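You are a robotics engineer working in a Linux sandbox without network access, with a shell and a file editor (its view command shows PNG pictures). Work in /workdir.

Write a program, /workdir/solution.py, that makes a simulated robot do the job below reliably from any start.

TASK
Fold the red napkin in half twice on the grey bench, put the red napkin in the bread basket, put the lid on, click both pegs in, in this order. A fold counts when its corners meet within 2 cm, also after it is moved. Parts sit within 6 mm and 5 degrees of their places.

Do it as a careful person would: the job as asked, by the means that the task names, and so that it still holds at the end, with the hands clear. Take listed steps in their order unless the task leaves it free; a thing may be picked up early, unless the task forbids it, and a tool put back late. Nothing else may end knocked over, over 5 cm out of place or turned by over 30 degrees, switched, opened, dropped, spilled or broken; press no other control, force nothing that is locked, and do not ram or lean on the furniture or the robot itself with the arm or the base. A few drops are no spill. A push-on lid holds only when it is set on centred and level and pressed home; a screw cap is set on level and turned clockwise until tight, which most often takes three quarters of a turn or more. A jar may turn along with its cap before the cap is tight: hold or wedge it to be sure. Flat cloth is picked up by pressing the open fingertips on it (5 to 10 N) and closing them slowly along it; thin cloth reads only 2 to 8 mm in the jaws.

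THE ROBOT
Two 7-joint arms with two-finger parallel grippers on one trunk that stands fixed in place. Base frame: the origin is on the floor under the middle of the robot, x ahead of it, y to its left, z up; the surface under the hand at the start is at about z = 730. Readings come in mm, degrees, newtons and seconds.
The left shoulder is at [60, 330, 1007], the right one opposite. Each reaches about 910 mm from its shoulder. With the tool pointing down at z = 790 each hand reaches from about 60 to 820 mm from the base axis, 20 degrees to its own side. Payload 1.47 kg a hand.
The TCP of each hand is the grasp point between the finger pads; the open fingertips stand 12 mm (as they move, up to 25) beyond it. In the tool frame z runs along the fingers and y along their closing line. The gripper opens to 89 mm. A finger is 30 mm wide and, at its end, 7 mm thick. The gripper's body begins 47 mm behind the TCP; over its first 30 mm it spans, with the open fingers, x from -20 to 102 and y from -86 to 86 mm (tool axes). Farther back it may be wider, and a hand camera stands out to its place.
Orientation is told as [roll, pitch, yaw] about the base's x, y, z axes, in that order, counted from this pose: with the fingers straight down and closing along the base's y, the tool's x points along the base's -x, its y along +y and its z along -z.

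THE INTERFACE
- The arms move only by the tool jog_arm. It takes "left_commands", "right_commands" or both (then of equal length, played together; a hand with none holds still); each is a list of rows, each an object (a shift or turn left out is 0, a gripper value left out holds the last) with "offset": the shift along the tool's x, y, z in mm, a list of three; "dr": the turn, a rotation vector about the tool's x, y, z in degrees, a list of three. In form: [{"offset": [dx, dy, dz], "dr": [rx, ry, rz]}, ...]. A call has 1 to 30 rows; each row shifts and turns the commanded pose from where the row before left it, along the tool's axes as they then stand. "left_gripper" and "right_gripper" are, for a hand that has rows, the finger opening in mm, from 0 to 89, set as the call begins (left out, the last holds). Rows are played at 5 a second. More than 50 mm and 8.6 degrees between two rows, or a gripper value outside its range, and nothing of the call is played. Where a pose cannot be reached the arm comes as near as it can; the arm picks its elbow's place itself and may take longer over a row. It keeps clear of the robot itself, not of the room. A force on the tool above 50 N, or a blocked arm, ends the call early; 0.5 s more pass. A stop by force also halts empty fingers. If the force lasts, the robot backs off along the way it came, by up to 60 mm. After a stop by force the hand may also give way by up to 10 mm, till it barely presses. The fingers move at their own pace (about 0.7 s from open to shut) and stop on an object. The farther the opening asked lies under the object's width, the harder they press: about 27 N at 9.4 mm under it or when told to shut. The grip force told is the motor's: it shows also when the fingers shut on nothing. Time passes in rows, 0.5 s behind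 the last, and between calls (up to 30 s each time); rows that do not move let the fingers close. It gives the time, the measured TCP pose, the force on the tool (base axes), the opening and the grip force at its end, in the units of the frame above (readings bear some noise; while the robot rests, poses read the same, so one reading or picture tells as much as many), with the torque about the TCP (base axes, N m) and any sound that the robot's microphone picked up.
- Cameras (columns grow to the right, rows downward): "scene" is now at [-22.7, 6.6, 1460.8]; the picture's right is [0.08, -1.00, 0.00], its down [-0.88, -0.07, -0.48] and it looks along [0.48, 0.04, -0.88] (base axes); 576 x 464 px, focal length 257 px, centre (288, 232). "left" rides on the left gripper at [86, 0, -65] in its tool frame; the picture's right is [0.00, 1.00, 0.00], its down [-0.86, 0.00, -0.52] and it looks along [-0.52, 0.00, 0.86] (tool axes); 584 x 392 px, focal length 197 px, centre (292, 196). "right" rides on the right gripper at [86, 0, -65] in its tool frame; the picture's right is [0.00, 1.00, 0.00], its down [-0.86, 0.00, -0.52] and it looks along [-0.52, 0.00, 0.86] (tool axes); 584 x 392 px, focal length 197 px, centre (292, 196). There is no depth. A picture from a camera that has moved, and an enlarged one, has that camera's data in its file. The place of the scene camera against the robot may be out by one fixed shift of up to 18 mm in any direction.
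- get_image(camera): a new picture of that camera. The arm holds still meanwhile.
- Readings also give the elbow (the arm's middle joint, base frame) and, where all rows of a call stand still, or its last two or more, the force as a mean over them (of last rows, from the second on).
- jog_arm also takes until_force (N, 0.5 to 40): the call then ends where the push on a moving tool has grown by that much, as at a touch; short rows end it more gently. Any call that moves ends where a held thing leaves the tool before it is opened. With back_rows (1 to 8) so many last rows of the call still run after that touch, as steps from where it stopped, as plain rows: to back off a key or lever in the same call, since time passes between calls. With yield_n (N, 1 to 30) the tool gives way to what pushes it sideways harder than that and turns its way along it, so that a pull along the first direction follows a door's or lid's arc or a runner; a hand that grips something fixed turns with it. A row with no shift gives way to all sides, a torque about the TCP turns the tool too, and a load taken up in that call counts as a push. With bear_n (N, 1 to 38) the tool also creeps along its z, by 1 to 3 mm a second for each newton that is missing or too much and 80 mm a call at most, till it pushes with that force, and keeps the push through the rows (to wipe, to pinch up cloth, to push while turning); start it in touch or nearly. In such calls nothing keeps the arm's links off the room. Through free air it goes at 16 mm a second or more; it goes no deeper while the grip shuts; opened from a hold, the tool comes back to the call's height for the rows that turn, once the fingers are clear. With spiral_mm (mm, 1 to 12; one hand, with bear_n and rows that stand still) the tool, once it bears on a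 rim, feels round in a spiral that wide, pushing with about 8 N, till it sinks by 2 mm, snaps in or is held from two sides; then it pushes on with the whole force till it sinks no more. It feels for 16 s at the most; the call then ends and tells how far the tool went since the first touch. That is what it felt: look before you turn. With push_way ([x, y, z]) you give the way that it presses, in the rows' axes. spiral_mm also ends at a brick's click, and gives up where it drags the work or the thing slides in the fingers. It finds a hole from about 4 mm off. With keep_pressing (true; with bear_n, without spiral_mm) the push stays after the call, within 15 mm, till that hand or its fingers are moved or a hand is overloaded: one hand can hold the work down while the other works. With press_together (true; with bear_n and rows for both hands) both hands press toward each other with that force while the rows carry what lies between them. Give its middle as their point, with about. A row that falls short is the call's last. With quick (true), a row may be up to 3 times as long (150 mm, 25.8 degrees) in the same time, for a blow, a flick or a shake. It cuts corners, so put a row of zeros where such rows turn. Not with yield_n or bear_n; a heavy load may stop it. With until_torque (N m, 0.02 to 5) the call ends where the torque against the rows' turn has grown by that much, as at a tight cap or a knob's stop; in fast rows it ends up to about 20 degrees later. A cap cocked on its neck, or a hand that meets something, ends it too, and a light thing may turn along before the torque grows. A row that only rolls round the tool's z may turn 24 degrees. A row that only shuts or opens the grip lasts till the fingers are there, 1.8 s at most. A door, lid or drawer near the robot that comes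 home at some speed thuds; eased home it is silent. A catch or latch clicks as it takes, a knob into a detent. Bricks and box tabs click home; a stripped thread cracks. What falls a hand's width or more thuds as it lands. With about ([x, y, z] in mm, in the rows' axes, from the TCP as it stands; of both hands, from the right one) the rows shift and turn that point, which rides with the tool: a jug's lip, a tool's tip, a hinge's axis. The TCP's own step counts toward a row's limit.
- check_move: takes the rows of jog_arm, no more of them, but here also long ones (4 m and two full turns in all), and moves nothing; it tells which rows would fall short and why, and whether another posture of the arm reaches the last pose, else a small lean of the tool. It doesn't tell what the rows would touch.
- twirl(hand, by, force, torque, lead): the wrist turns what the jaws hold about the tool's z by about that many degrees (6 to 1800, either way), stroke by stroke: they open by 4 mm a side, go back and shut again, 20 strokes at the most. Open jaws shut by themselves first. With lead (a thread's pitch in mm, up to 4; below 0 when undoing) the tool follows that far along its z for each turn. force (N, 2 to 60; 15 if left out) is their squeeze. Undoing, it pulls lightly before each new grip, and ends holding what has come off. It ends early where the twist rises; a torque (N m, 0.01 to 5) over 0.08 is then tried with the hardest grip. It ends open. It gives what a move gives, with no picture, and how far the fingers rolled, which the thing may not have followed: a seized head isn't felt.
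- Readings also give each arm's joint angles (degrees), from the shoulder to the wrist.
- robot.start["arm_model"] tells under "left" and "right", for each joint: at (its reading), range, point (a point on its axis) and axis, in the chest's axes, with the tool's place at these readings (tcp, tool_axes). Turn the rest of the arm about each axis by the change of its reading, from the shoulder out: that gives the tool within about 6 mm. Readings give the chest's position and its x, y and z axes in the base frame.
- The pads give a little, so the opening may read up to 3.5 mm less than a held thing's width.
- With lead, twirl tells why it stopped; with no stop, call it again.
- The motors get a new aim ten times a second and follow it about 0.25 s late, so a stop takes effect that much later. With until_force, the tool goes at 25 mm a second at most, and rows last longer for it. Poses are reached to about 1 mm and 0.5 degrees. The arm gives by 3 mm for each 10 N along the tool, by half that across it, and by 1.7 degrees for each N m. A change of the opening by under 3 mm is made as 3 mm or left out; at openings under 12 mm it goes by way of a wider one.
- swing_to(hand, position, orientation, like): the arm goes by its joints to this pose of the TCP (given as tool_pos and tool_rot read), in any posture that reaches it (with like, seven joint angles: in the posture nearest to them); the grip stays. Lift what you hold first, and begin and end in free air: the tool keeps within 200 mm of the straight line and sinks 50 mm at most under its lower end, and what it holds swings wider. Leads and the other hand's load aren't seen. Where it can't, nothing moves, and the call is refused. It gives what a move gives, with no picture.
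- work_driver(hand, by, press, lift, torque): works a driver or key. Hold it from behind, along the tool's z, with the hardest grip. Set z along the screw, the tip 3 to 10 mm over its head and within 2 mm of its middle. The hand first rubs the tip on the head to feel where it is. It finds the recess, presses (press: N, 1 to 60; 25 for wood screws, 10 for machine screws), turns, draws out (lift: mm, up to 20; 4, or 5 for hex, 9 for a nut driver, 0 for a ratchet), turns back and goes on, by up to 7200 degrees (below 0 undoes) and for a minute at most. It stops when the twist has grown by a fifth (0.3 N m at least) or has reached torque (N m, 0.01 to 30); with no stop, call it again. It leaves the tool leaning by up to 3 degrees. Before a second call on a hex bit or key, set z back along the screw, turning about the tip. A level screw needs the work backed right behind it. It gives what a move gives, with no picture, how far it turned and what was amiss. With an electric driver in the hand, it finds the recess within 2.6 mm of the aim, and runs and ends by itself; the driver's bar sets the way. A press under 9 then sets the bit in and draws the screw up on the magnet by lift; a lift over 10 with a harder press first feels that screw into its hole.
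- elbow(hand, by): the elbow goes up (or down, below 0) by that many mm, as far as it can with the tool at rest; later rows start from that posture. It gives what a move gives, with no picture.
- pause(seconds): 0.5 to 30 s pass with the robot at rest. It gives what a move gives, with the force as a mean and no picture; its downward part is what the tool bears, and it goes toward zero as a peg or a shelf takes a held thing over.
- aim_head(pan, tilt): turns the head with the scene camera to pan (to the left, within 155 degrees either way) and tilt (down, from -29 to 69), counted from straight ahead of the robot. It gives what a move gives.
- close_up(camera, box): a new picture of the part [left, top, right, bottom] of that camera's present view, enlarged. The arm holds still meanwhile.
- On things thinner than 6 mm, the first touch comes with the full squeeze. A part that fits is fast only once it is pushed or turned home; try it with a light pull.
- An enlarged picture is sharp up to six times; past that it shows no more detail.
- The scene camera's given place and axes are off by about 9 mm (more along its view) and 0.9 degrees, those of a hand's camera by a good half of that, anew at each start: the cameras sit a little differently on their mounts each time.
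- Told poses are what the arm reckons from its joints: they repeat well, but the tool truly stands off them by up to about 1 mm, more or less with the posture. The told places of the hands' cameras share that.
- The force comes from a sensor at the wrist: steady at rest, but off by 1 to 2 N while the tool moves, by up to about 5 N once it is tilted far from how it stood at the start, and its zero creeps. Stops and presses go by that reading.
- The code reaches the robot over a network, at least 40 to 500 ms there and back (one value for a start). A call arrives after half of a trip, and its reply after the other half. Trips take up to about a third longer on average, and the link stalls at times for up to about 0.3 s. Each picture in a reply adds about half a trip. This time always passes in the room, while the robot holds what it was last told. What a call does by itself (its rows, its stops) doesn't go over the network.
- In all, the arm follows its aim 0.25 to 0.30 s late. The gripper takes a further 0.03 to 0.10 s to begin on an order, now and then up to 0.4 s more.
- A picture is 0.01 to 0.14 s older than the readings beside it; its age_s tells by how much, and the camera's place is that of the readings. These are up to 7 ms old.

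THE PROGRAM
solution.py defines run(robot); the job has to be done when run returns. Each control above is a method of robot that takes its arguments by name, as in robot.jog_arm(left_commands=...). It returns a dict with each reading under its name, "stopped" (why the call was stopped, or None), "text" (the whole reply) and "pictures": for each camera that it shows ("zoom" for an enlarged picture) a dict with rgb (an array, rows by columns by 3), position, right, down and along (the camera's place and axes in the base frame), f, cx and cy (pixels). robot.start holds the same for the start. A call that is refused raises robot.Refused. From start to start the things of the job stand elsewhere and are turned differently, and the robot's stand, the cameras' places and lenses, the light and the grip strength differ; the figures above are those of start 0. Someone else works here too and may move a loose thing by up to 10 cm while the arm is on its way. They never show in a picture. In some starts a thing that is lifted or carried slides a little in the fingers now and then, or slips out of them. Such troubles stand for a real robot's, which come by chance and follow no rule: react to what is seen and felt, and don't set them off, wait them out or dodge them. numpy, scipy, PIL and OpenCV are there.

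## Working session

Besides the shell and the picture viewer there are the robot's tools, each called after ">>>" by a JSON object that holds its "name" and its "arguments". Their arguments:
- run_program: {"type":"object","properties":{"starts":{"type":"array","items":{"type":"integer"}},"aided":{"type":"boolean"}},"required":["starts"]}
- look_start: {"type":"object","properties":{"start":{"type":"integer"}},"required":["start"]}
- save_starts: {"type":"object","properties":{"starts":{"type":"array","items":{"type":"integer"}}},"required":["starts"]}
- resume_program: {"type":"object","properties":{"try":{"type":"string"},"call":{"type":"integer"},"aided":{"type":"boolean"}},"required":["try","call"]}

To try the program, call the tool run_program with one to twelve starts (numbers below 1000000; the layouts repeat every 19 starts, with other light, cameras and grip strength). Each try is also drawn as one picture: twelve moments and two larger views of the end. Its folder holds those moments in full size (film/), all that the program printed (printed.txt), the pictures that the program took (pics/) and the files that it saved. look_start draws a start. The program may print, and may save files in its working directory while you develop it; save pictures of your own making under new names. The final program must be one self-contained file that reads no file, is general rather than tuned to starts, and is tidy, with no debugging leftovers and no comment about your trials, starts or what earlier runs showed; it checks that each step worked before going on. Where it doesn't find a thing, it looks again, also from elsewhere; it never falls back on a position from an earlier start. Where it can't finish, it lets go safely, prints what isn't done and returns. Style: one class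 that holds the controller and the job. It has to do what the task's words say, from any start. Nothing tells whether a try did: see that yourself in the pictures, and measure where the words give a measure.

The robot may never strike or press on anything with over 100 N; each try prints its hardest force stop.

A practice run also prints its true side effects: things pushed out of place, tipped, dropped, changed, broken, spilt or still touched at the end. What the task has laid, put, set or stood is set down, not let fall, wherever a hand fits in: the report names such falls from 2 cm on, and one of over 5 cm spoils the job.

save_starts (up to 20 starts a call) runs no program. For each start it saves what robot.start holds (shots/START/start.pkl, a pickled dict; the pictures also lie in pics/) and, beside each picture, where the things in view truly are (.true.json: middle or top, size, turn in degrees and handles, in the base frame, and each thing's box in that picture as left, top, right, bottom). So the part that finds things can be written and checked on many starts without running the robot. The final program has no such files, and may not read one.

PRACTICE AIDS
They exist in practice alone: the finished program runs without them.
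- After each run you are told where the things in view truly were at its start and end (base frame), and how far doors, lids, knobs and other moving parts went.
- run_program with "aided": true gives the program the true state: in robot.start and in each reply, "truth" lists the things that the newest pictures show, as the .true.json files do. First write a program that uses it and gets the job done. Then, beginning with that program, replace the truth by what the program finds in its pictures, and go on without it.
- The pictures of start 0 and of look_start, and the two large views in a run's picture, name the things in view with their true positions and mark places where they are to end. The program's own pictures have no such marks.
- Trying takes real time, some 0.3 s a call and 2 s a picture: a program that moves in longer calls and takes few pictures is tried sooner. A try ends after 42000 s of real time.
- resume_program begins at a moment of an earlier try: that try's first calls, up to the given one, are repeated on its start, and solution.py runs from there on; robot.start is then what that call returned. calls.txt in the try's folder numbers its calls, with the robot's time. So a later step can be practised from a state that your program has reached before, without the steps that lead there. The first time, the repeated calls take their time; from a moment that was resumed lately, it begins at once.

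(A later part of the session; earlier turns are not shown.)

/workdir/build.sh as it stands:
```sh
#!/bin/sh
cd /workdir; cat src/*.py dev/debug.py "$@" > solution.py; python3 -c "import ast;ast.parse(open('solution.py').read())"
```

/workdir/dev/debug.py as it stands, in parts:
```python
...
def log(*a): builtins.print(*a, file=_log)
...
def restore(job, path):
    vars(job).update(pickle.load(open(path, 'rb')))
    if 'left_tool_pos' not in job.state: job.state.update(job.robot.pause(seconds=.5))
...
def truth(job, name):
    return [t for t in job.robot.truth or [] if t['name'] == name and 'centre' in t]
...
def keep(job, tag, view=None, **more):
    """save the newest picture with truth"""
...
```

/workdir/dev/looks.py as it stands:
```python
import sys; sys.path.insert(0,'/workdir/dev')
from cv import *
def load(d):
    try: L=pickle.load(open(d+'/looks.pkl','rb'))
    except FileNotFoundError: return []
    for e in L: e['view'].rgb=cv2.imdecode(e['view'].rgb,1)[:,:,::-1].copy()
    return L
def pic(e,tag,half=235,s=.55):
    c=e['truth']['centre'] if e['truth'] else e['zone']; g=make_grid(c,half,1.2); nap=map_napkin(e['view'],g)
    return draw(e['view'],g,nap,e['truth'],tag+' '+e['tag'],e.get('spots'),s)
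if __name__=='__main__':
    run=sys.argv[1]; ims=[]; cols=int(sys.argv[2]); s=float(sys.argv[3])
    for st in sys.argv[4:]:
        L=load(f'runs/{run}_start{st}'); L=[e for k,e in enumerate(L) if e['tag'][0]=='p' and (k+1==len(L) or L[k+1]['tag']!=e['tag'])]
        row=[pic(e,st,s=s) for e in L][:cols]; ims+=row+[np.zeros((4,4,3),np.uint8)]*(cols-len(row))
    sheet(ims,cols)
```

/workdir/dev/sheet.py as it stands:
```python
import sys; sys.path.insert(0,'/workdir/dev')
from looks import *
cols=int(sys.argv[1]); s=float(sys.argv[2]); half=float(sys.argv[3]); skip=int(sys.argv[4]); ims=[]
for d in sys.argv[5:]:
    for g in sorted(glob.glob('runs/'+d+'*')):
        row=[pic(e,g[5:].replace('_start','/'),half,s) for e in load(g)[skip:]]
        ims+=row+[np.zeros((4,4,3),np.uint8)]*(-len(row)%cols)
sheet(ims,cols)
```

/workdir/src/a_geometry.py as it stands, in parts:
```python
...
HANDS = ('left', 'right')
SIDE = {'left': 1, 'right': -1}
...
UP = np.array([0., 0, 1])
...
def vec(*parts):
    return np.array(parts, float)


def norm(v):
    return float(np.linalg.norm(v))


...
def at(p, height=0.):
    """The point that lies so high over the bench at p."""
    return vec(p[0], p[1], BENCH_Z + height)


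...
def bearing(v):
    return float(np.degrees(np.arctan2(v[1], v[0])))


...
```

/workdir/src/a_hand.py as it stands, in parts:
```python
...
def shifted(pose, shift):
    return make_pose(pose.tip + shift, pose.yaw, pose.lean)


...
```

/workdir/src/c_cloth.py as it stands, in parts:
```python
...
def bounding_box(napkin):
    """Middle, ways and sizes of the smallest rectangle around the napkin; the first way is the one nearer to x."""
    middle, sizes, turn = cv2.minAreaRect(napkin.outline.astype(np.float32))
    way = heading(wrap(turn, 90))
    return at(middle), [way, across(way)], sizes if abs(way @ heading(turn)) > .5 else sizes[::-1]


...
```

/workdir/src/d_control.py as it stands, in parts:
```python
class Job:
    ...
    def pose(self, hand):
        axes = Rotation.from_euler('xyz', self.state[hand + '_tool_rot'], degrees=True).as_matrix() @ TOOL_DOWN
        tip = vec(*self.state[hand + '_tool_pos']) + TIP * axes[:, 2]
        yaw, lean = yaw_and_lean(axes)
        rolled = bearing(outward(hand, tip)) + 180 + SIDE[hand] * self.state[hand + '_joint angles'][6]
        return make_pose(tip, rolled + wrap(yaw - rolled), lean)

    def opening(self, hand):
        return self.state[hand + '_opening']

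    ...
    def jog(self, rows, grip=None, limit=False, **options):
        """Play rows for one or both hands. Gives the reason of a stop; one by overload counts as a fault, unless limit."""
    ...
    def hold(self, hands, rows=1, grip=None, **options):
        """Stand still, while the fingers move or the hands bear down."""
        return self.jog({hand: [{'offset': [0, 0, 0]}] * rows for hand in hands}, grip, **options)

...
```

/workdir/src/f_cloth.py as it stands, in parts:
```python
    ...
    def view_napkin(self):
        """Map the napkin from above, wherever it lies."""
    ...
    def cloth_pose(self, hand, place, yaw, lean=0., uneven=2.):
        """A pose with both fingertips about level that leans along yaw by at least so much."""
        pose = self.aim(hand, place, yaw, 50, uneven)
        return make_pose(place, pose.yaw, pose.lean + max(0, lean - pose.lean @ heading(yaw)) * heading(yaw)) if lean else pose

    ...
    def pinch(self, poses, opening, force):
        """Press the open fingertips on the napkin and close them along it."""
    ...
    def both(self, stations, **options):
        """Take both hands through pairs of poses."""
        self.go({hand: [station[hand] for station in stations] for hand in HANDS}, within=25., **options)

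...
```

View /workdir/view/m.png

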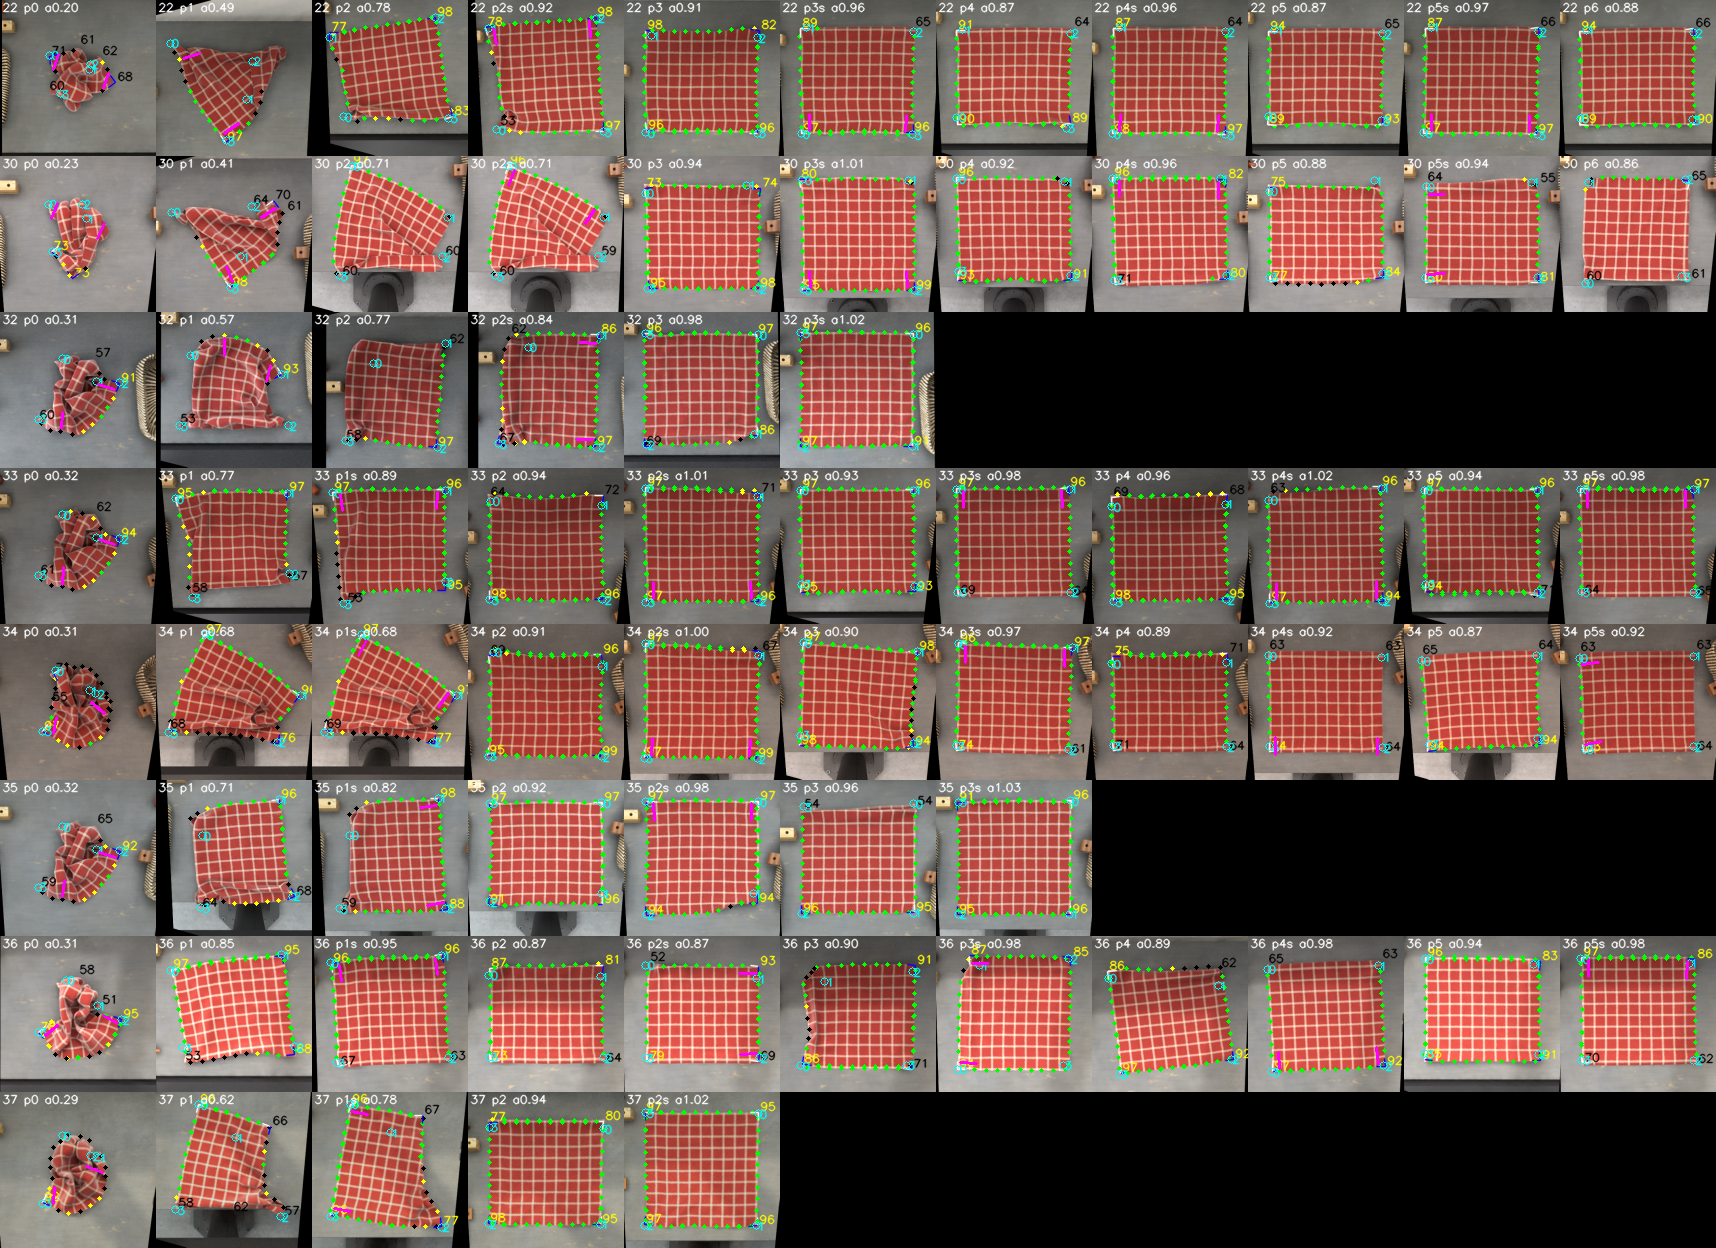

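```bash
cd /workdir; for a in 34:p4s 33:p3s 22:p3s; do grep -A1 "RES ${a#*:} " runs/049_start${a%:*}/log.txt | cut -c1-60; done; cat > dev/k3.py <<'E'
def where(job, tag):
    job.robot.get_image(camera='scene'); t = truth(job, 'red napkin')
    if t: log('RES', tag, (np.array(t[0]['own_corners']) - [0, 0, 730]).astype(int).tolist())
def shake(job, way, n):
    rows = {}
    for h in HANDS:
        d = job.pose(h).axes.T @ way
        rows[h] = [{'offset': (s * d).tolist()} for s in [1, -1] * n] + [{'offset': [0, 0, 0]}] * 4
    job.jog(rows, quick=True)
def grab(job, nap, end_sign, inset, depth, turn, op):
    centre, (ahead, left), sizes = bounding_box(nap)
    poses = {h: job.cloth_pose(h, centre + end_sign * (sizes[0] / 2 - depth) * ahead + SIDE[h] * (sizes[1] / 2 - inset) * left, bearing(ahead) + 180 + SIDE[h] * (90 - turn)) for h in HANDS}
    gap = norm(poses['left'].tip - poses['right'].tip)
    job.pinch(poses, op, 8); log('RES open', job.opening('left'), job.opening('right'))
    return lambda x, z, more=0: {h: job.cloth_pose(h, at((x, job.zone[1] + SIDE[h] * (gap + more) / 2), z), 180 + SIDE[h] * (90 - turn), 0, 40.) for h in HANDS}
def main(job):
    restore(job, '../049_start34/state_n11.pkl')
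    nap = job.view_napkin(); keep(job, 'p0')
    pp = grab(job, nap, 1, 36, 14, 90, 50)
    start, top, end = 420, 370, job.zone[0] + 190
    job.both([{h: shifted(job.pose(h), UP * 50) for h in HANDS}, pp(start, top)], step=35.); where(job, 'up')
    job.hold(HANDS, 10); where(job, 'wait')
    shake(job, vec(0, 0, 60), 3); where(job, 'vertical')
    shake(job, vec(60, 0, 0), 3); where(job, 'across'); job.hold(HANDS, 10); where(job, 'wait')
    shake(job, vec(110, 0, 0), 3); where(job, 'across'); job.hold(HANDS, 10); where(job, 'wait')
    job.both([pp(320, 340), pp(600, 45), pp(end, 14)], step=35.); job.hold(HANDS, 1, grip=60); job.both([pp(end + 15, 70)])
    nap = job.view_napkin(); keep(job, 'p1')
E
./build.sh dev/k3.py
```

```text
RES p4s call 121 t 294 sides 345 274 342 275 diag 443 435 op
MARK n10 call 121 t 293.9
RES p3s call 104 t 245 sides 343 313 343 313 diag 466 462 op
MARK n8 call 104 t 244.7
RES p3s call 82 t 183 sides 321 325 310 334 diag 460 452 ope
MARK n6 call 82 t 183.2
```

```bash
cd /workdir; sed -i 's/state_n11/state_n10/' dev/k3.py; ./build.sh dev/k3.py
```

```text
(no output)
```

>>> {"name": "resume_program", "arguments": {"try": "049_start34", "call": 121, "aided": true}}

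```text
start 34: the program ran to its end; ended at 351 s after 30 calls; force stops 0; side effects: none; picture: runs/050_start34/film.png
truly, at the start (base frame, mm): red napkin middle [594.0, -50.0, 749.0], its own corners [[688.0, 17.0, 731.0], [627.0, -85.0, 731.0], [610.0, -103.0, 753.0], [505.0, 56.0, 731.0]], 29% lying open; grey bench top [575.0, -10.0, 730.0], turned -90.0 degrees; bread basket top [623.0, -369.0, 734.0], turned 26.0 degrees; bread basket middle [623.0, -369.0, 757.0], turned 26.0 degrees; woven basket lid middle [492.0, 342.0, 757.0], turned 106.0 degrees; red lid peg middle [666.0, 81.0, 740.0], turned -154.0 degrees; red lid peg middle [772.0, 119.0, 740.0], turned 12.0 degrees
truly, at the end (base frame, mm): red napkin middle [487.0, 118.0, 738.0], its own corners [[702.0, 127.0, 731.0], [406.0, 91.0, 731.0], [327.0, 181.0, 735.0], [406.0, 191.0, 754.0]], 37% lying open; grey bench top [575.0, -10.0, 730.0], turned -90.0 degrees; bread basket top [623.0, -369.0, 734.0], turned 26.0 degrees; bread basket middle [623.0, -369.0, 757.0], turned 26.0 degrees; woven basket lid middle [492.0, 342.0, 757.0], turned 106.0 degrees; red lid peg middle [716.0, 221.0, 741.0], turned -91.0 degrees; red lid peg middle [844.0, 132.0, 741.0], turned -76.0 degrees
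truly, parts that move: second right window handle turns from 0 (shut) to 90 (open) degrees: 0 at the start, 0 to 0 on the way, 0 at the end; second left window handle turns from 0 (shut) to 90 (open) degrees: 0 at the start, 0 to 0 on the way, 0 at the end
```

```bash
cd /workdir; grep "RES\|Error\|> st" runs/050*/log.txt | cut -c1-150; python3 dev/sheet.py 4 .8 235 0 050
```

```text
RES p0 call 2 t 296 sides 345 274 342 275 diag 443 435 open 0.9 top 10.0
RES open 2.3 5.7
RES up [[433, 114, 347], [426, -184, 344], [421, -180, 92], [393, 148, 95]]
RES wait [[433, 114, 347], [426, -184, 345], [411, -185, 88], [402, 151, 97]]
RES vertical [[432, 114, 347], [426, -186, 346], [414, -187, 90], [405, 150, 97]]
RES across [[433, 114, 347], [429, -187, 349], [422, -185, 88], [413, 151, 96]]
RES wait [[433, 114, 347], [429, -187, 349], [413, -186, 87], [403, 152, 96]]
RES across [[432, 114, 346], [428, -188, 349], [394, -189, 86], [377, 153, 94]]
RES wait [[433, 113, 345], [428, -188, 349], [414, -187, 87], [404, 151, 94]]
      > stopped in row 5 (right hand): the held thing left the tool; the commanded pose is now the measured one
RES p1 call 30 t 350 sides 298 119 81 303 diag 378 102 open 0.37 top 32.0
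```

View /workdir/view/m.png

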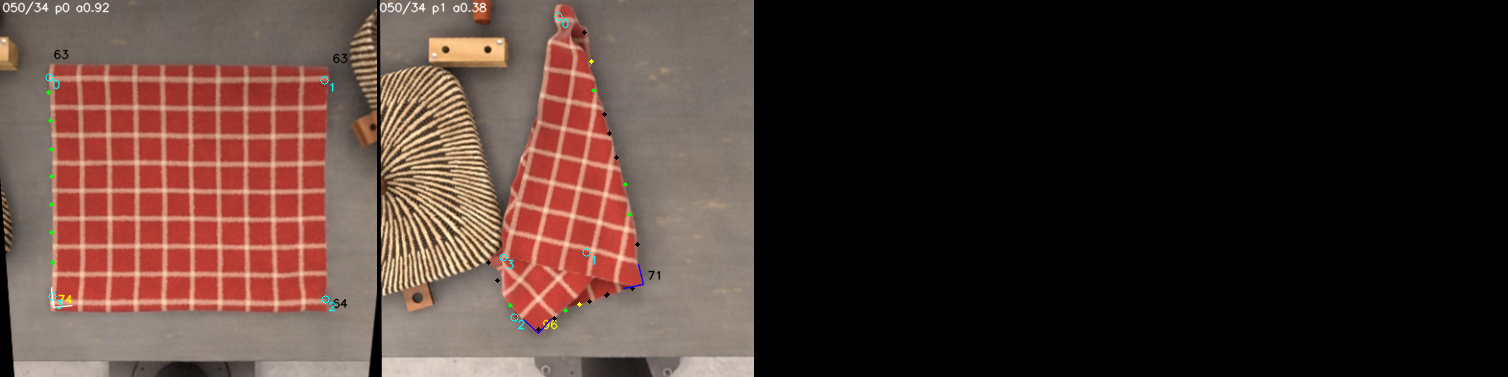

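```bash
cd /workdir; ls; wc -l src/*.py; cat build.sh; cat src/a_geometry.py
```

```text
build.sh
dev
lay.py
lg.sh
mont.py
pics
res.sh
runs
shots
sl.sh
solution.py
src
start0
view
  211 src/a_geometry.py
   70 src/a_hand.py
  132 src/b_things.py
  173 src/c_cloth.py
  308 src/d_control.py
  237 src/e_rigid.py
  233 src/f_cloth.py
 1364 total
#!/bin/sh
cd /workdir; cat src/*.py dev/debug.py "$@" > solution.py; python3 -c "import ast;ast.parse(open('solution.py').read())"
"""Fold the napkin twice, lay it in the bread basket, put the lid on and click both pegs in."""
from types import SimpleNamespace

import cv2
import numpy as np
from scipy import ndimage, spatial
from scipy.optimize import least_squares
from scipy.spatial.transform import Rotation

# The robot (mm). Hand poses are those of the tip of the closed fingers.
HANDS = ('left', 'right')
SIDE = {'left': 1, 'right': -1}
SHOULDER = {'left': np.array([60., 330, 1007]), 'right': np.array([60., -330, 1007])}
TIP = 25.
ARM_REACH, ARM_SPAN, WRIST_BACK, WRIST_ASIDE = 634., 405., 272., 76.
TOOL_DOWN = np.diag([-1., 1, -1])
CAMERA_PLACE = np.array([86.4, 0, -89.7])
CAMERA_AXES = np.array([[0, -.8562, -.5166], [1, 0, 0], [0, -.5166, .8562]])
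CAMERA_TILT = 31.1
PAD_HALF, PAD_SHORT = 15., 13.
BEND = .45
FREE_ROWS = 0.15
UP = np.array([0., 0, 1])

# The bench and the things on it (mm).
BENCH_Z, BENCH_DEPTH, BENCH_HALF = 730., 600., 640.
SILL_OUT, SILL_LOW = 32., 905.
HOLE_OUT, BASKET_HOLE, LID_HOLE = 145., 4.5, 6.7
BLOCK_TOP, TAB_TOP, KNOB_TOP, RACK_TOP = 34., 5., 54., 25.
PEG_RADIUS, PEG_LENGTH, PEG_TOP = 10.5, 46., 66.5
KNOB_GRIP, PIN_GRIP, HEAD_GRIP = 34., 19., 14.
NAPKIN, CHECK, STRIPE, HOLD_DEPTH = 340., 34., 6., 33.


# ---------------------------------------------------------------- geometry

def vec(*parts):
    return np.array(parts, float)


def norm(v):
    return float(np.linalg.norm(v))


def unit(v):
    return np.asarray(v, float) / max(norm(v), 1e-9)


def at(p, height=0.):
    """The point that lies so high over the bench at p."""
    return vec(p[0], p[1], BENCH_Z + height)


def heading(degrees):
    return vec(np.cos(np.radians(degrees)), np.sin(np.radians(degrees)), 0)


def bearing(v):
    return float(np.degrees(np.arctan2(v[1], v[0])))


def across(v):
    return vec(-v[1], v[0], 0)


def wrap(degrees, period=360.):
    return (degrees + period / 2) % period - period / 2


def spin(degrees):
    """The matrix of a rotation vector given in degrees."""
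    return Rotation.from_rotvec(np.radians(degrees)).as_matrix()


def tool_axes(yaw, lean=(0, 0, 0)):
    """Tool axes for a yaw and a lean; the lean is the way, in degrees, that the fingers point."""
    return spin(-across(lean)) @ spin(UP * yaw) @ TOOL_DOWN


def yaw_and_lean(axes):
    z = axes[:, 2]
    lean = unit(vec(z[0], z[1], 0)) * np.degrees(np.arccos(np.clip(-z[2], -1, 1)))
    return bearing(-(spin(across(lean)) @ axes)[:, 0]), lean


def tip_rise(opening):
    """How far the fingertips draw back as the jaws open."""
    return 55 * (1 - np.sqrt(1 - (max(opening / 2 - 8.5, 0) / 55) ** 2))


# ---------------------------------------------------------------- pictures

def make_view(picture, mount=None):
    """A picture with its camera, corrected by the mount error (shift and turn, camera axes)."""
    axes = np.column_stack([picture[k] for k in ('right', 'down', 'along')]).astype(float)
    place = np.array(picture['position'], float)
    if mount is not None:
        place, axes = place + axes @ mount[:3], axes @ spin(mount[3:])
    return SimpleNamespace(rgb=np.asarray(picture['rgb']), place=place, axes=axes, f=picture['f'],
                           centre=vec(picture['cx'], picture['cy']))


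def project(view, points):
    d = (np.asarray(points, float) - view.place) @ view.axes
    return view.centre + view.f * d[..., :2] / np.maximum(d[..., 2:], 1e-6)


def lift_to(view, point, height):
    """Where the sight line through a point meets the level so high over the bench."""
    ray = np.asarray(point, float) - view.place
    return view.place + ray * (BENCH_Z + height - view.place[2]) / ray[..., 2:]


def make_grid(centre, half, step):
    """A map of the bench: rows run along x, columns along y."""
    half = np.broadcast_to(half, 2)
    x, y = (centre[k] + np.arange(-half[k], half[k] + step / 2, step) for k in (0, 1))
    return SimpleNamespace(origin=vec(x[0], y[0]), step=step, shape=(len(x), len(y)),
                           xy=np.stack(np.meshgrid(x, y, indexing='ij'), -1))


def cells(grid, points):
    """Row and column of points on a map."""
    return (np.asarray(points, float)[..., :2] - grid.origin) / grid.step


def sample(grid, image, points, order=1):
    return ndimage.map_coordinates(image, np.moveaxis(cells(grid, points), -1, 0), order=order, mode='nearest')


def top_view(view, grid, height=0.):
    """The picture laid on a level, and the part of that map that it shows clear of the fingers."""
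    z = np.broadcast_to(BENCH_Z + np.asarray(height, float), grid.shape)
    uv = project(view, np.dstack([grid.xy, z]))
    rows, columns = view.rgb.shape[:2]
    seen = ((uv[..., 0] > 1) & (uv[..., 0] < columns - 1) & (uv[..., 1] > 1)
            & (uv[..., 1] < min(rows - 1, view.centre[1] + FREE_ROWS * view.f)))
    uv = np.clip(uv - .5, -9, 9999).astype(np.float32)
    return cv2.remap(view.rgb, uv[..., 0], uv[..., 1], cv2.INTER_LINEAR).astype(np.float32), seen


def disc(radius):
    size = 2 * max(int(round(radius)), 1) + 1
    return cv2.getStructuringElement(cv2.MORPH_ELLIPSE, (size, size))


def morph(mask, operation, radius):
    return cv2.morphologyEx(mask.astype(np.uint8), operation, disc(radius)) > 0


def blobs(mask):
    """The connected parts of a mask, largest first."""
    labels, count = ndimage.label(mask)
    sizes = np.bincount(labels.ravel())[1:]
    return [labels == k + 1 for k in np.argsort(-sizes)[:min(count, 25)]]


def pad_edges(opening):
    """The far edge and the end of each finger pad, with a point on the pad (camera axes)."""
    edges = []
    for y in (-opening / 2, opening / 2):
        middle = (0, y, -PAD_SHORT - 20)
        edges.append([(-PAD_HALF, y, -PAD_SHORT - 5), (-PAD_HALF, y, -PAD_SHORT - 36), middle])
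        edges.append([(4 - PAD_HALF, y, -PAD_SHORT), (PAD_HALF - 4, y, -PAD_SHORT), middle])
    return (np.array(edges) - CAMERA_PLACE) @ CAMERA_AXES


def trace_edge(grey, start, end, inside):
    """Points of the straight outline of a dark pad that runs near the line from start to end."""
    normal = across(unit(end - start))[:2]
    normal *= -np.sign(normal @ (inside - start))
    along, offsets = np.linspace(0, 1, 41), np.arange(-60, 60.1, .5)
    points = start + along[:, None, None] * (end - start) + offsets[None, :, None] * normal
    profile = ndimage.map_coordinates(grey, [points[..., 1] - .5, points[..., 0] - .5], order=1, mode='nearest')
    slope = np.gradient(profile, axis=1)
    plain = np.roll(ndimage.maximum_filter1d(abs(slope), 24, axis=1), 22, axis=1) < 1.5
    votes = np.clip(slope / (profile + 12), 0, .03) * plain
    best, track = -1, None
    for slant in range(-20, 21):
        shifts = np.round((along - .5) * slant).astype(int)
        score = ndimage.gaussian_filter(np.mean([np.roll(v, -s) for v, s in zip(votes, shifts)], 0), 1.)[16:-16]
        if score.max() > best:
            best, track = score.max(), 16 + score.argmax() + shifts
    found = []
    for row, guess in enumerate(track):
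        k = guess - 4 + slope[row, guess - 4:guess + 5].argmax()
        before, peak, after = slope[row, k - 1:k + 2]
        if peak > max(.5, before, after):
            found.append(points[row, k] + normal * .25 * (before - after) / (before - 2 * peak + after))
    return np.reshape(found, (-1, 2))


def fit_mount(view, opening):
    """The error of a hand camera's mount from the open fingers in its picture, and the fit's miss in pixels."""
    def pixels(points, mount):
        d = (points - mount[:3]) @ spin(mount[3:])
        return view.centre + view.f * d[..., :2] / d[..., 2:]

    def misses(mount):
        lines = pixels(edges, mount)
        parts = [(found - a) @ across(unit(b - a))[:2] for (a, b, _), found in zip(lines, traced)]
        return np.concatenate(parts + [mount[:3] * .07, mount[3:] * .7])

    edges = pad_edges(opening)
    grey = ndimage.gaussian_filter(view.rgb.mean(2), 1.)
    mount = np.zeros(6)
    for _ in range(3):
        traced = [trace_edge(grey, *line) for line in pixels(edges, mount)]
        traced = [found if len(found) >= 20 else found[:0] for found in traced]
        mount = least_squares(misses, mount, loss='soft_l1', f_scale=.3).x
    return mount, float(np.percentile(abs(misses(mount)[:-6]), 70)) if all(map(len, traced)) else np.inf
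```

```bash
cd /workdir; cat src/f_cloth.py
```

```text
    # ------------------------------------------------------------ room for the napkin

    def plan_zone(self):
        """Choose the middle of the square on which the napkin is spread, between the basket and the lid."""
        xy, near = self.bench_grid(4.).xy.reshape(-1, 2), self.wall - BENCH_DEPTH
        right = xy[weave_distance(xy, self.basket) < 0, 1].max()
        left = xy[weave_distance(xy, self.lid) < 0, 1].min()
        x, y = max(near + 185, 370 + near / 2), max(right + 195, min(0, left - 230))
        if self.rack and self.rack.centre[1] - 46 < y + 195:
            y = max(self.rack.centre[1] - 241, (right + self.rack.centre[1] - 46) / 2)
        self.zone = at((x, y))
        self.lane = xy[(abs(xy[:, 1] - y) < 205) & (xy[:, 0] < x + 270)][::7]

    def view_napkin(self):
        """Map the napkin from above, wherever it lies."""
        centre = at(self.heap.mean(0)) if len(self.heap) else self.zone
        for _ in range(3):
            hand = 'left' if centre[1] > -70 else 'right'
            other = HANDS[hand == 'left']
            self.travel({hand: self.viewpoint(hand, centre, 480), other: self.rest_pose(other)}, settle=2)
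            view, grid = self.picture(hand, centre, 245), make_grid(centre, (290, 250), 1.2)
            napkin = map_napkin(view, grid)
            if napkin and napkin.whole:
                self.heap = grid.xy[napkin.mask][::40]
                self.note_pegs(view, grid)
                return napkin
            points = find_napkin(self.picture(hand), self.bench_grid())
            if not len(points):
                break
            centre = at((points.min(0) + points.max(0)) / 2)
        raise RuntimeError('the napkin is not seen')

    def clear_zone(self, napkin):
        """Move one thing that is in the napkin's way, if there is any. Gives whether there was."""
        if weave_distance(self.lane, self.lid).min() < 0:
            spot = self.free_spot(['left'], 168, lambda xy: np.linalg.norm(xy - self.lid.centre[:2], axis=1), [self.lid], 135, 170)
            if spot is not None:
                self.carry_lid('left', spot)
                return True
        room = lambda peg, points: np.linalg.norm(points - peg.centre[:2], axis=1).min()
        pegs = [peg for peg in self.pegs if room(peg, self.lane) < 35 or room(peg, self.heap) < 50]
        if not pegs:
            return False
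        peg = max(pegs, key=lambda peg: room(peg, self.heap))
        if room(peg, self.heap) < 32:
            self.uncover(napkin, peg)
            return True
        hand = 'left' if norm((peg.centre - SHOULDER['left'])[:2]) < 690 or peg.centre[1] > 0 else 'right'
        peg = self.examine(hand, peg)
        if not peg.whole:
            self.lay_peg(hand, peg)
            return True
        spot = self.free_spot([hand], 48, lambda xy: np.linalg.norm(xy - peg.centre[:2], axis=1), [peg], 80, 150)
        if spot is None:
            raise RuntimeError('there is no room for a peg')
        self.move_peg(hand, peg, spot)
        return True

    def uncover(self, napkin, peg):
        """Lift the napkin off a peg that it touches."""
        away = unit(napkin.centre - at(peg.centre))
        inner = self.heap[np.linalg.norm(self.heap - peg.centre[:2], axis=1) > 55]
        place = at(inner[np.argmin(np.linalg.norm(inner - (peg.centre + 45 * away)[:2], axis=1))])
        hand = 'left' if place[1] > -20 else 'right'
        pose = min((self.cloth_pose(hand, place, bearing(away) + turn) for turn in (0, 180)), key=lambda pose: self.strain(hand, pose, 50))
        self.make_room(hand, place)
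        self.pinch({hand: pose}, 50, 8)
        self.go({hand: [shifted(pose, UP * 60 + 25 * away), shifted(pose, UP * 60 + 85 * away), shifted(pose, UP * 25 + 95 * away)]}, step=25.)
        self.let_go(hand, 60, 90.)

    # ------------------------------------------------------------ holding cloth

    def cloth_pose(self, hand, place, yaw, lean=0., uneven=2.):
        """A pose with both fingertips about level that leans along yaw by at least so much."""
        pose = self.aim(hand, place, yaw, 50, uneven)
        return make_pose(place, pose.yaw, pose.lean + max(0, lean - pose.lean @ heading(yaw)) * heading(yaw)) if lean else pose

    def press(self, poses, opening, force):
        """Set the fingertips on the napkin and bear on it."""
        low = {hand: shifted(pose, UP * (2 + pose.tip[2] - fingertips(pose, opening)[:, 2].min())) for hand, pose in poses.items()}
        self.travel({hand: shifted(pose, UP * 22) for hand, pose in low.items()}, grip=opening, height=95.)
        self.move(low, step=6., until_force=force)
        for _ in range(5):
            self.hold(poses, 2, bear_n=force)
            if all(self.force(hand)[2] > force / 2 for hand in poses):
                break

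    def pinch(self, poses, opening, force):
        """Press the open fingertips on the napkin and close them along it."""
        self.press(poses, opening, force)
        if self.hold(poses, 1, grip=0, bear_n=force, limit=True):
            self.hold(poses, 1, grip=0, bear_n=force)
        self.move({hand: shifted(self.pose(hand), UP * 12) for hand in poses})
        if not all(.6 < self.opening(hand) < 17 for hand in poses):
            raise RuntimeError('the napkin was not caught')

    def unpinch(self, hands, opening):
        """Open the fingers step by step with a light push, which spreads the pinched ridge out again."""
        self.hold(hands, 1, grip=20)
        for wider in np.linspace(20, opening, 4)[1:]:
            self.hold(hands, 2, bear_n=5)
            self.move({hand: shifted(self.pose(hand), -UP * (1.5 + tip_rise(wider) - tip_rise(self.opening(hand)))) for hand in hands}, grip=wider)
        self.go({hand: shifted(self.pose(hand), UP * 45) for hand in hands}, within=15.)

    def pair_poses(self, x, height, gap, flipped=()):
        """Both hands side by side over the zone, closing along x, their cameras outside unless flipped."""
        return {hand: self.cloth_pose(hand, at((x, self.zone[1] + SIDE[hand] * gap / 2), height),
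                                      180 + SIDE[hand] * (-90 if hand in flipped else 90), lean_apart(gap), 40.) for hand in HANDS}

    def both(self, stations, **options):
        """Take both hands through pairs of poses."""
        self.go({hand: [station[hand] for station in stations] for hand in HANDS}, within=25., **options)

    # ------------------------------------------------------------ spreading the napkin

    def pair_grips(self, holds):
        """Ways for both hands to take two holds, as (cost, poses, flipped hands)."""
        line = holds[0].place - holds[1].place
        turn, gap = wrap(bearing(line) - 90), norm(line)
        if abs(turn) > 105 or min(hold.place[0] for hold in holds) < self.wall - BENCH_DEPTH + 15:
            return
        for flipped in [()] + [('left',), ('right',)] * (gap > 225) + [HANDS] * (gap > 290):
            cost, poses = .2 * max(0, abs(turn) - 55) + 3 * len(flipped), {}
            for hand, hold in zip(HANDS, holds):
                square, flip = 180 + SIDE[hand] * 90 + turn, SIDE[hand] * 180 * (hand in flipped)
                wanted, middle = square + wrap(bearing(hold.way) - square), bearing(outward(hand, hold.place)) + 180
                askew = np.clip(gap - 110, 15, 65)
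                yaw = np.clip(np.clip(wanted, square - askew, square + askew) - flip, middle - 145, middle + 145)
                poses[hand] = self.cloth_pose(hand, hold.place, yaw, lean_apart(gap))
                cost += .5 * abs(yaw + flip - wanted) + self.strain(hand, shifted(poses[hand], UP * 3), 50)
            yield cost, poses, flipped

    def choose_holds(self, napkin, doubt):
        """The best way to lift the napkin: the hands' poses, which are flipped, and the way along x to lay it.

        That way keeps the same face down. An edge that led the last time is passed over; doubt adds chance.
        """
        choices = []
        for merit, holds in sorted(find_holds(napkin), key=lambda pair: -pair[0])[:25]:
            merit += doubt * self.chance.random()
            for a, b in (holds, holds[::-1]):
                way = 1 if (napkin.centre - a.place) @ across(a.place - b.place) > 0 else -1
                again = way == self.way and unit(a.place - b.place)[1] > .8
                choices += [(merit - cost - 25 * again, poses, flipped, way) for cost, poses, flipped in self.pair_grips((a, b))]
        if not choices:
            raise RuntimeError('the napkin shows no places to lift it by')
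        return max(choices, key=lambda choice: choice[0])[1:]

    def spread(self, napkin, doubt):
        """Lift the napkin with both hands, draw it taut and lay it out with a long drag."""
        poses, flipped, way = self.choose_holds(napkin, doubt)
        gap = norm(poses['left'].tip - poses['right'].tip)
        length, end = NAPKIN - HOLD_DEPTH + 50 * (gap < 250), max(self.zone[0] + 205 * way, self.wall - BENCH_DEPTH + 40)
        start, top = np.clip(end - way * (length + 80), 270, min(790, self.wall - 110)), length + 5
        self.pinch(poses, 50, 8)
        lifted = self.pair_poses(start, top, gap, flipped)
        stations = [{hand: shifted(self.pose(hand), UP * 50) for hand in HANDS}]
        for share in (.25, .5, .75):
            stations.append({hand: between(stations[0][hand], lifted[hand], share) for hand in HANDS})
            apart = stations[-1]['left'].tip - stations[-1]['right'].tip
            for hand in HANDS:
                stations[-1][hand].tip += SIDE[hand] * (gap * unit(apart) - apart) / 2
        self.heap, self.way = self.zone[None, :2], way
        self.both(stations + [lifted], step=35.)
        if gap < NAPKIN - 52 and all(self.opening(hand) > .6 for hand in HANDS):
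            self.move(self.pair_poses(start, top, NAPKIN - 38, flipped), step=10., until_force=3.5)
            gap = min(norm(self.pose('left').tip - self.pose('right').tip) - 3, NAPKIN - 44)
        else:
            self.hold(HANDS, 4)
        path = (start + way * 40, top - 20), (start + way * (top - 45), 45), (end, 14)
        self.both([self.pair_poses(x, height, gap, flipped) for x, height in path], step=35.)
        self.hold(HANDS, 1, grip=60)
        self.both([self.pair_poses(end + way * 10, 70, gap, flipped)])

    def smooth(self, napkin, way):
        """Press on one edge of the napkin and draw it that way along x, which rolls out what lies folded under it."""
        inner = napkin.grid.xy[morph(napkin.mask, cv2.MORPH_ERODE, 14 / napkin.grid.step)]
        ends = {hand: inner[np.argmax(inner @ vec(way, SIDE[hand] * .5))] for hand in HANDS}
        line = ends['left'] - ends['right']
        places = {hand: inner[np.argmin(np.linalg.norm(inner - ends[hand] + SIDE[hand] * .12 * line - vec(5 * way, 0), axis=1))] for hand in HANDS}
        line, middle = at(places['left']) - at(places['right']), at(places['left'] + places['right']) * vec(.5, .5, 1)
        goal = middle + vec(100 * way, np.clip(self.zone[1] - napkin.centre[1], -20, 20), 0)
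        goal[0] = np.clip(goal[0], self.wall - BENCH_DEPTH + 20, min(self.wall - 100, 830))
        pair = lambda middle, line: {hand: self.cloth_pose(hand, middle + SIDE[hand] * line / 2, 180 + SIDE[hand] * 90, lean_apart(norm(line)), 40.)
                                     for hand in HANDS}
        first, last = pair(middle, line), pair(goal, norm(line) * unit(line * vec(.4, 1, 0)))
        if line[1] < 130 or abs(line[0]) > 90 or any(self.strain(hand, poses[hand], 0) > 30 for poses in (first, last) for hand in HANDS):
            return
        self.press(first, 0, 4)
        self.move({hand: shifted(self.pose(hand), last[hand].tip - first[hand].tip) for hand in HANDS}, step=12., bear_n=4)
        self.go({hand: self.hover(hand, self.pose(hand), 50, 0) for hand in HANDS}, within=25.)
        self.heap = self.zone[None, :2]

    # ------------------------------------------------------------ folding

    def fold_once(self, middles):
        """Lift the spread napkin by its middle line, and lay both halves down together."""
        poses = {hand: self.cloth_pose(hand, hold.place + 20 * hold.way, bearing(hold.way)) for hand, hold in middles.items()}
        gap, x = norm(poses['left'].tip - poses['right'].tip), self.zone[0]
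        self.pinch(poses, 70, 8)
        self.both([{hand: shifted(pose, UP * 110) for hand, pose in poses.items()}, self.pair_poses(x - 60, 180, gap),
                   self.pair_poses(x - 150, 175, gap)], step=25., settle=2)
        self.both([self.pair_poses(x + ahead, height, gap) for ahead, height in ((-145, 155), (-85, 125), (5, 45), (45, 35), (70, 14))], step=25.)
        self.hold(HANDS, 1, grip=44)
        self.both([self.pair_poses(x + 90, 25, gap), self.pair_poses(x + 95, 80, gap)])
        self.heap = self.zone[None, :2]

    def fold_again(self, napkin):
        """Lift the folded napkin by its middle, turn it, and drag it out low so that all four layers lie straight."""
        centre, (ahead, _), sizes = bounding_box(napkin)
        pose = self.cloth_pose('right', centre + (80 - sizes[0] / 2) * ahead, bearing(ahead) + 180)
        self.make_room('right', centre)
        self.pinch({'right': pose}, 85, 10)
        over = lambda ahead, height: self.aim('right', at(self.zone + vec(ahead, -30, 0), height), 90)
        self.go({'right': [shifted(pose, UP * 175), over(-170, 180)]}, step=25., settle=2)
        self.go({'right': [over(-160, 150), over(-70, 55), over(60, 45), over(85, 14)]}, step=25.)
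        self.hold(['right'], 1, grip=44)
        self.go({'right': [over(100, 25), over(105, 80)]})
        self.heap = self.zone[None, :2]

    def put_napkin(self, napkin):
        """Lift the twice folded napkin by a ridge through all its layers and lay it in the basket."""
        centre, (ahead, left), sizes = bounding_box(napkin)
        pose = self.cloth_pose('right', centre + (100 - sizes[0] / 2) * ahead + 18 * left, bearing(left))
        self.make_room('right', centre)
        self.pinch({'right': pose}, 85, 12)
        aim = lambda way, along, height: self.aim('right', at(self.basket.centre + along * way + 18 * across(way), 4 + height), bearing(across(way)), 85, 2.)
        way = min((heading(self.basket.yaw + turn) for turn in range(0, 360, 90)), key=lambda way: abs(wrap(bearing(way) - 30)))
        self.go({'right': [shifted(pose, UP * 145), aim(way, -65, 140), aim(way, -65, 75)]}, step=25., settle=1)
        self.go({'right': [aim(way, -10, 50), aim(way, 45, 36), aim(way, 38, 22), aim(way, 18, 8)]}, step=18.)
        self.unpinch(['right'], 85)
        self.heap = self.basket.centre[None, :2]
```

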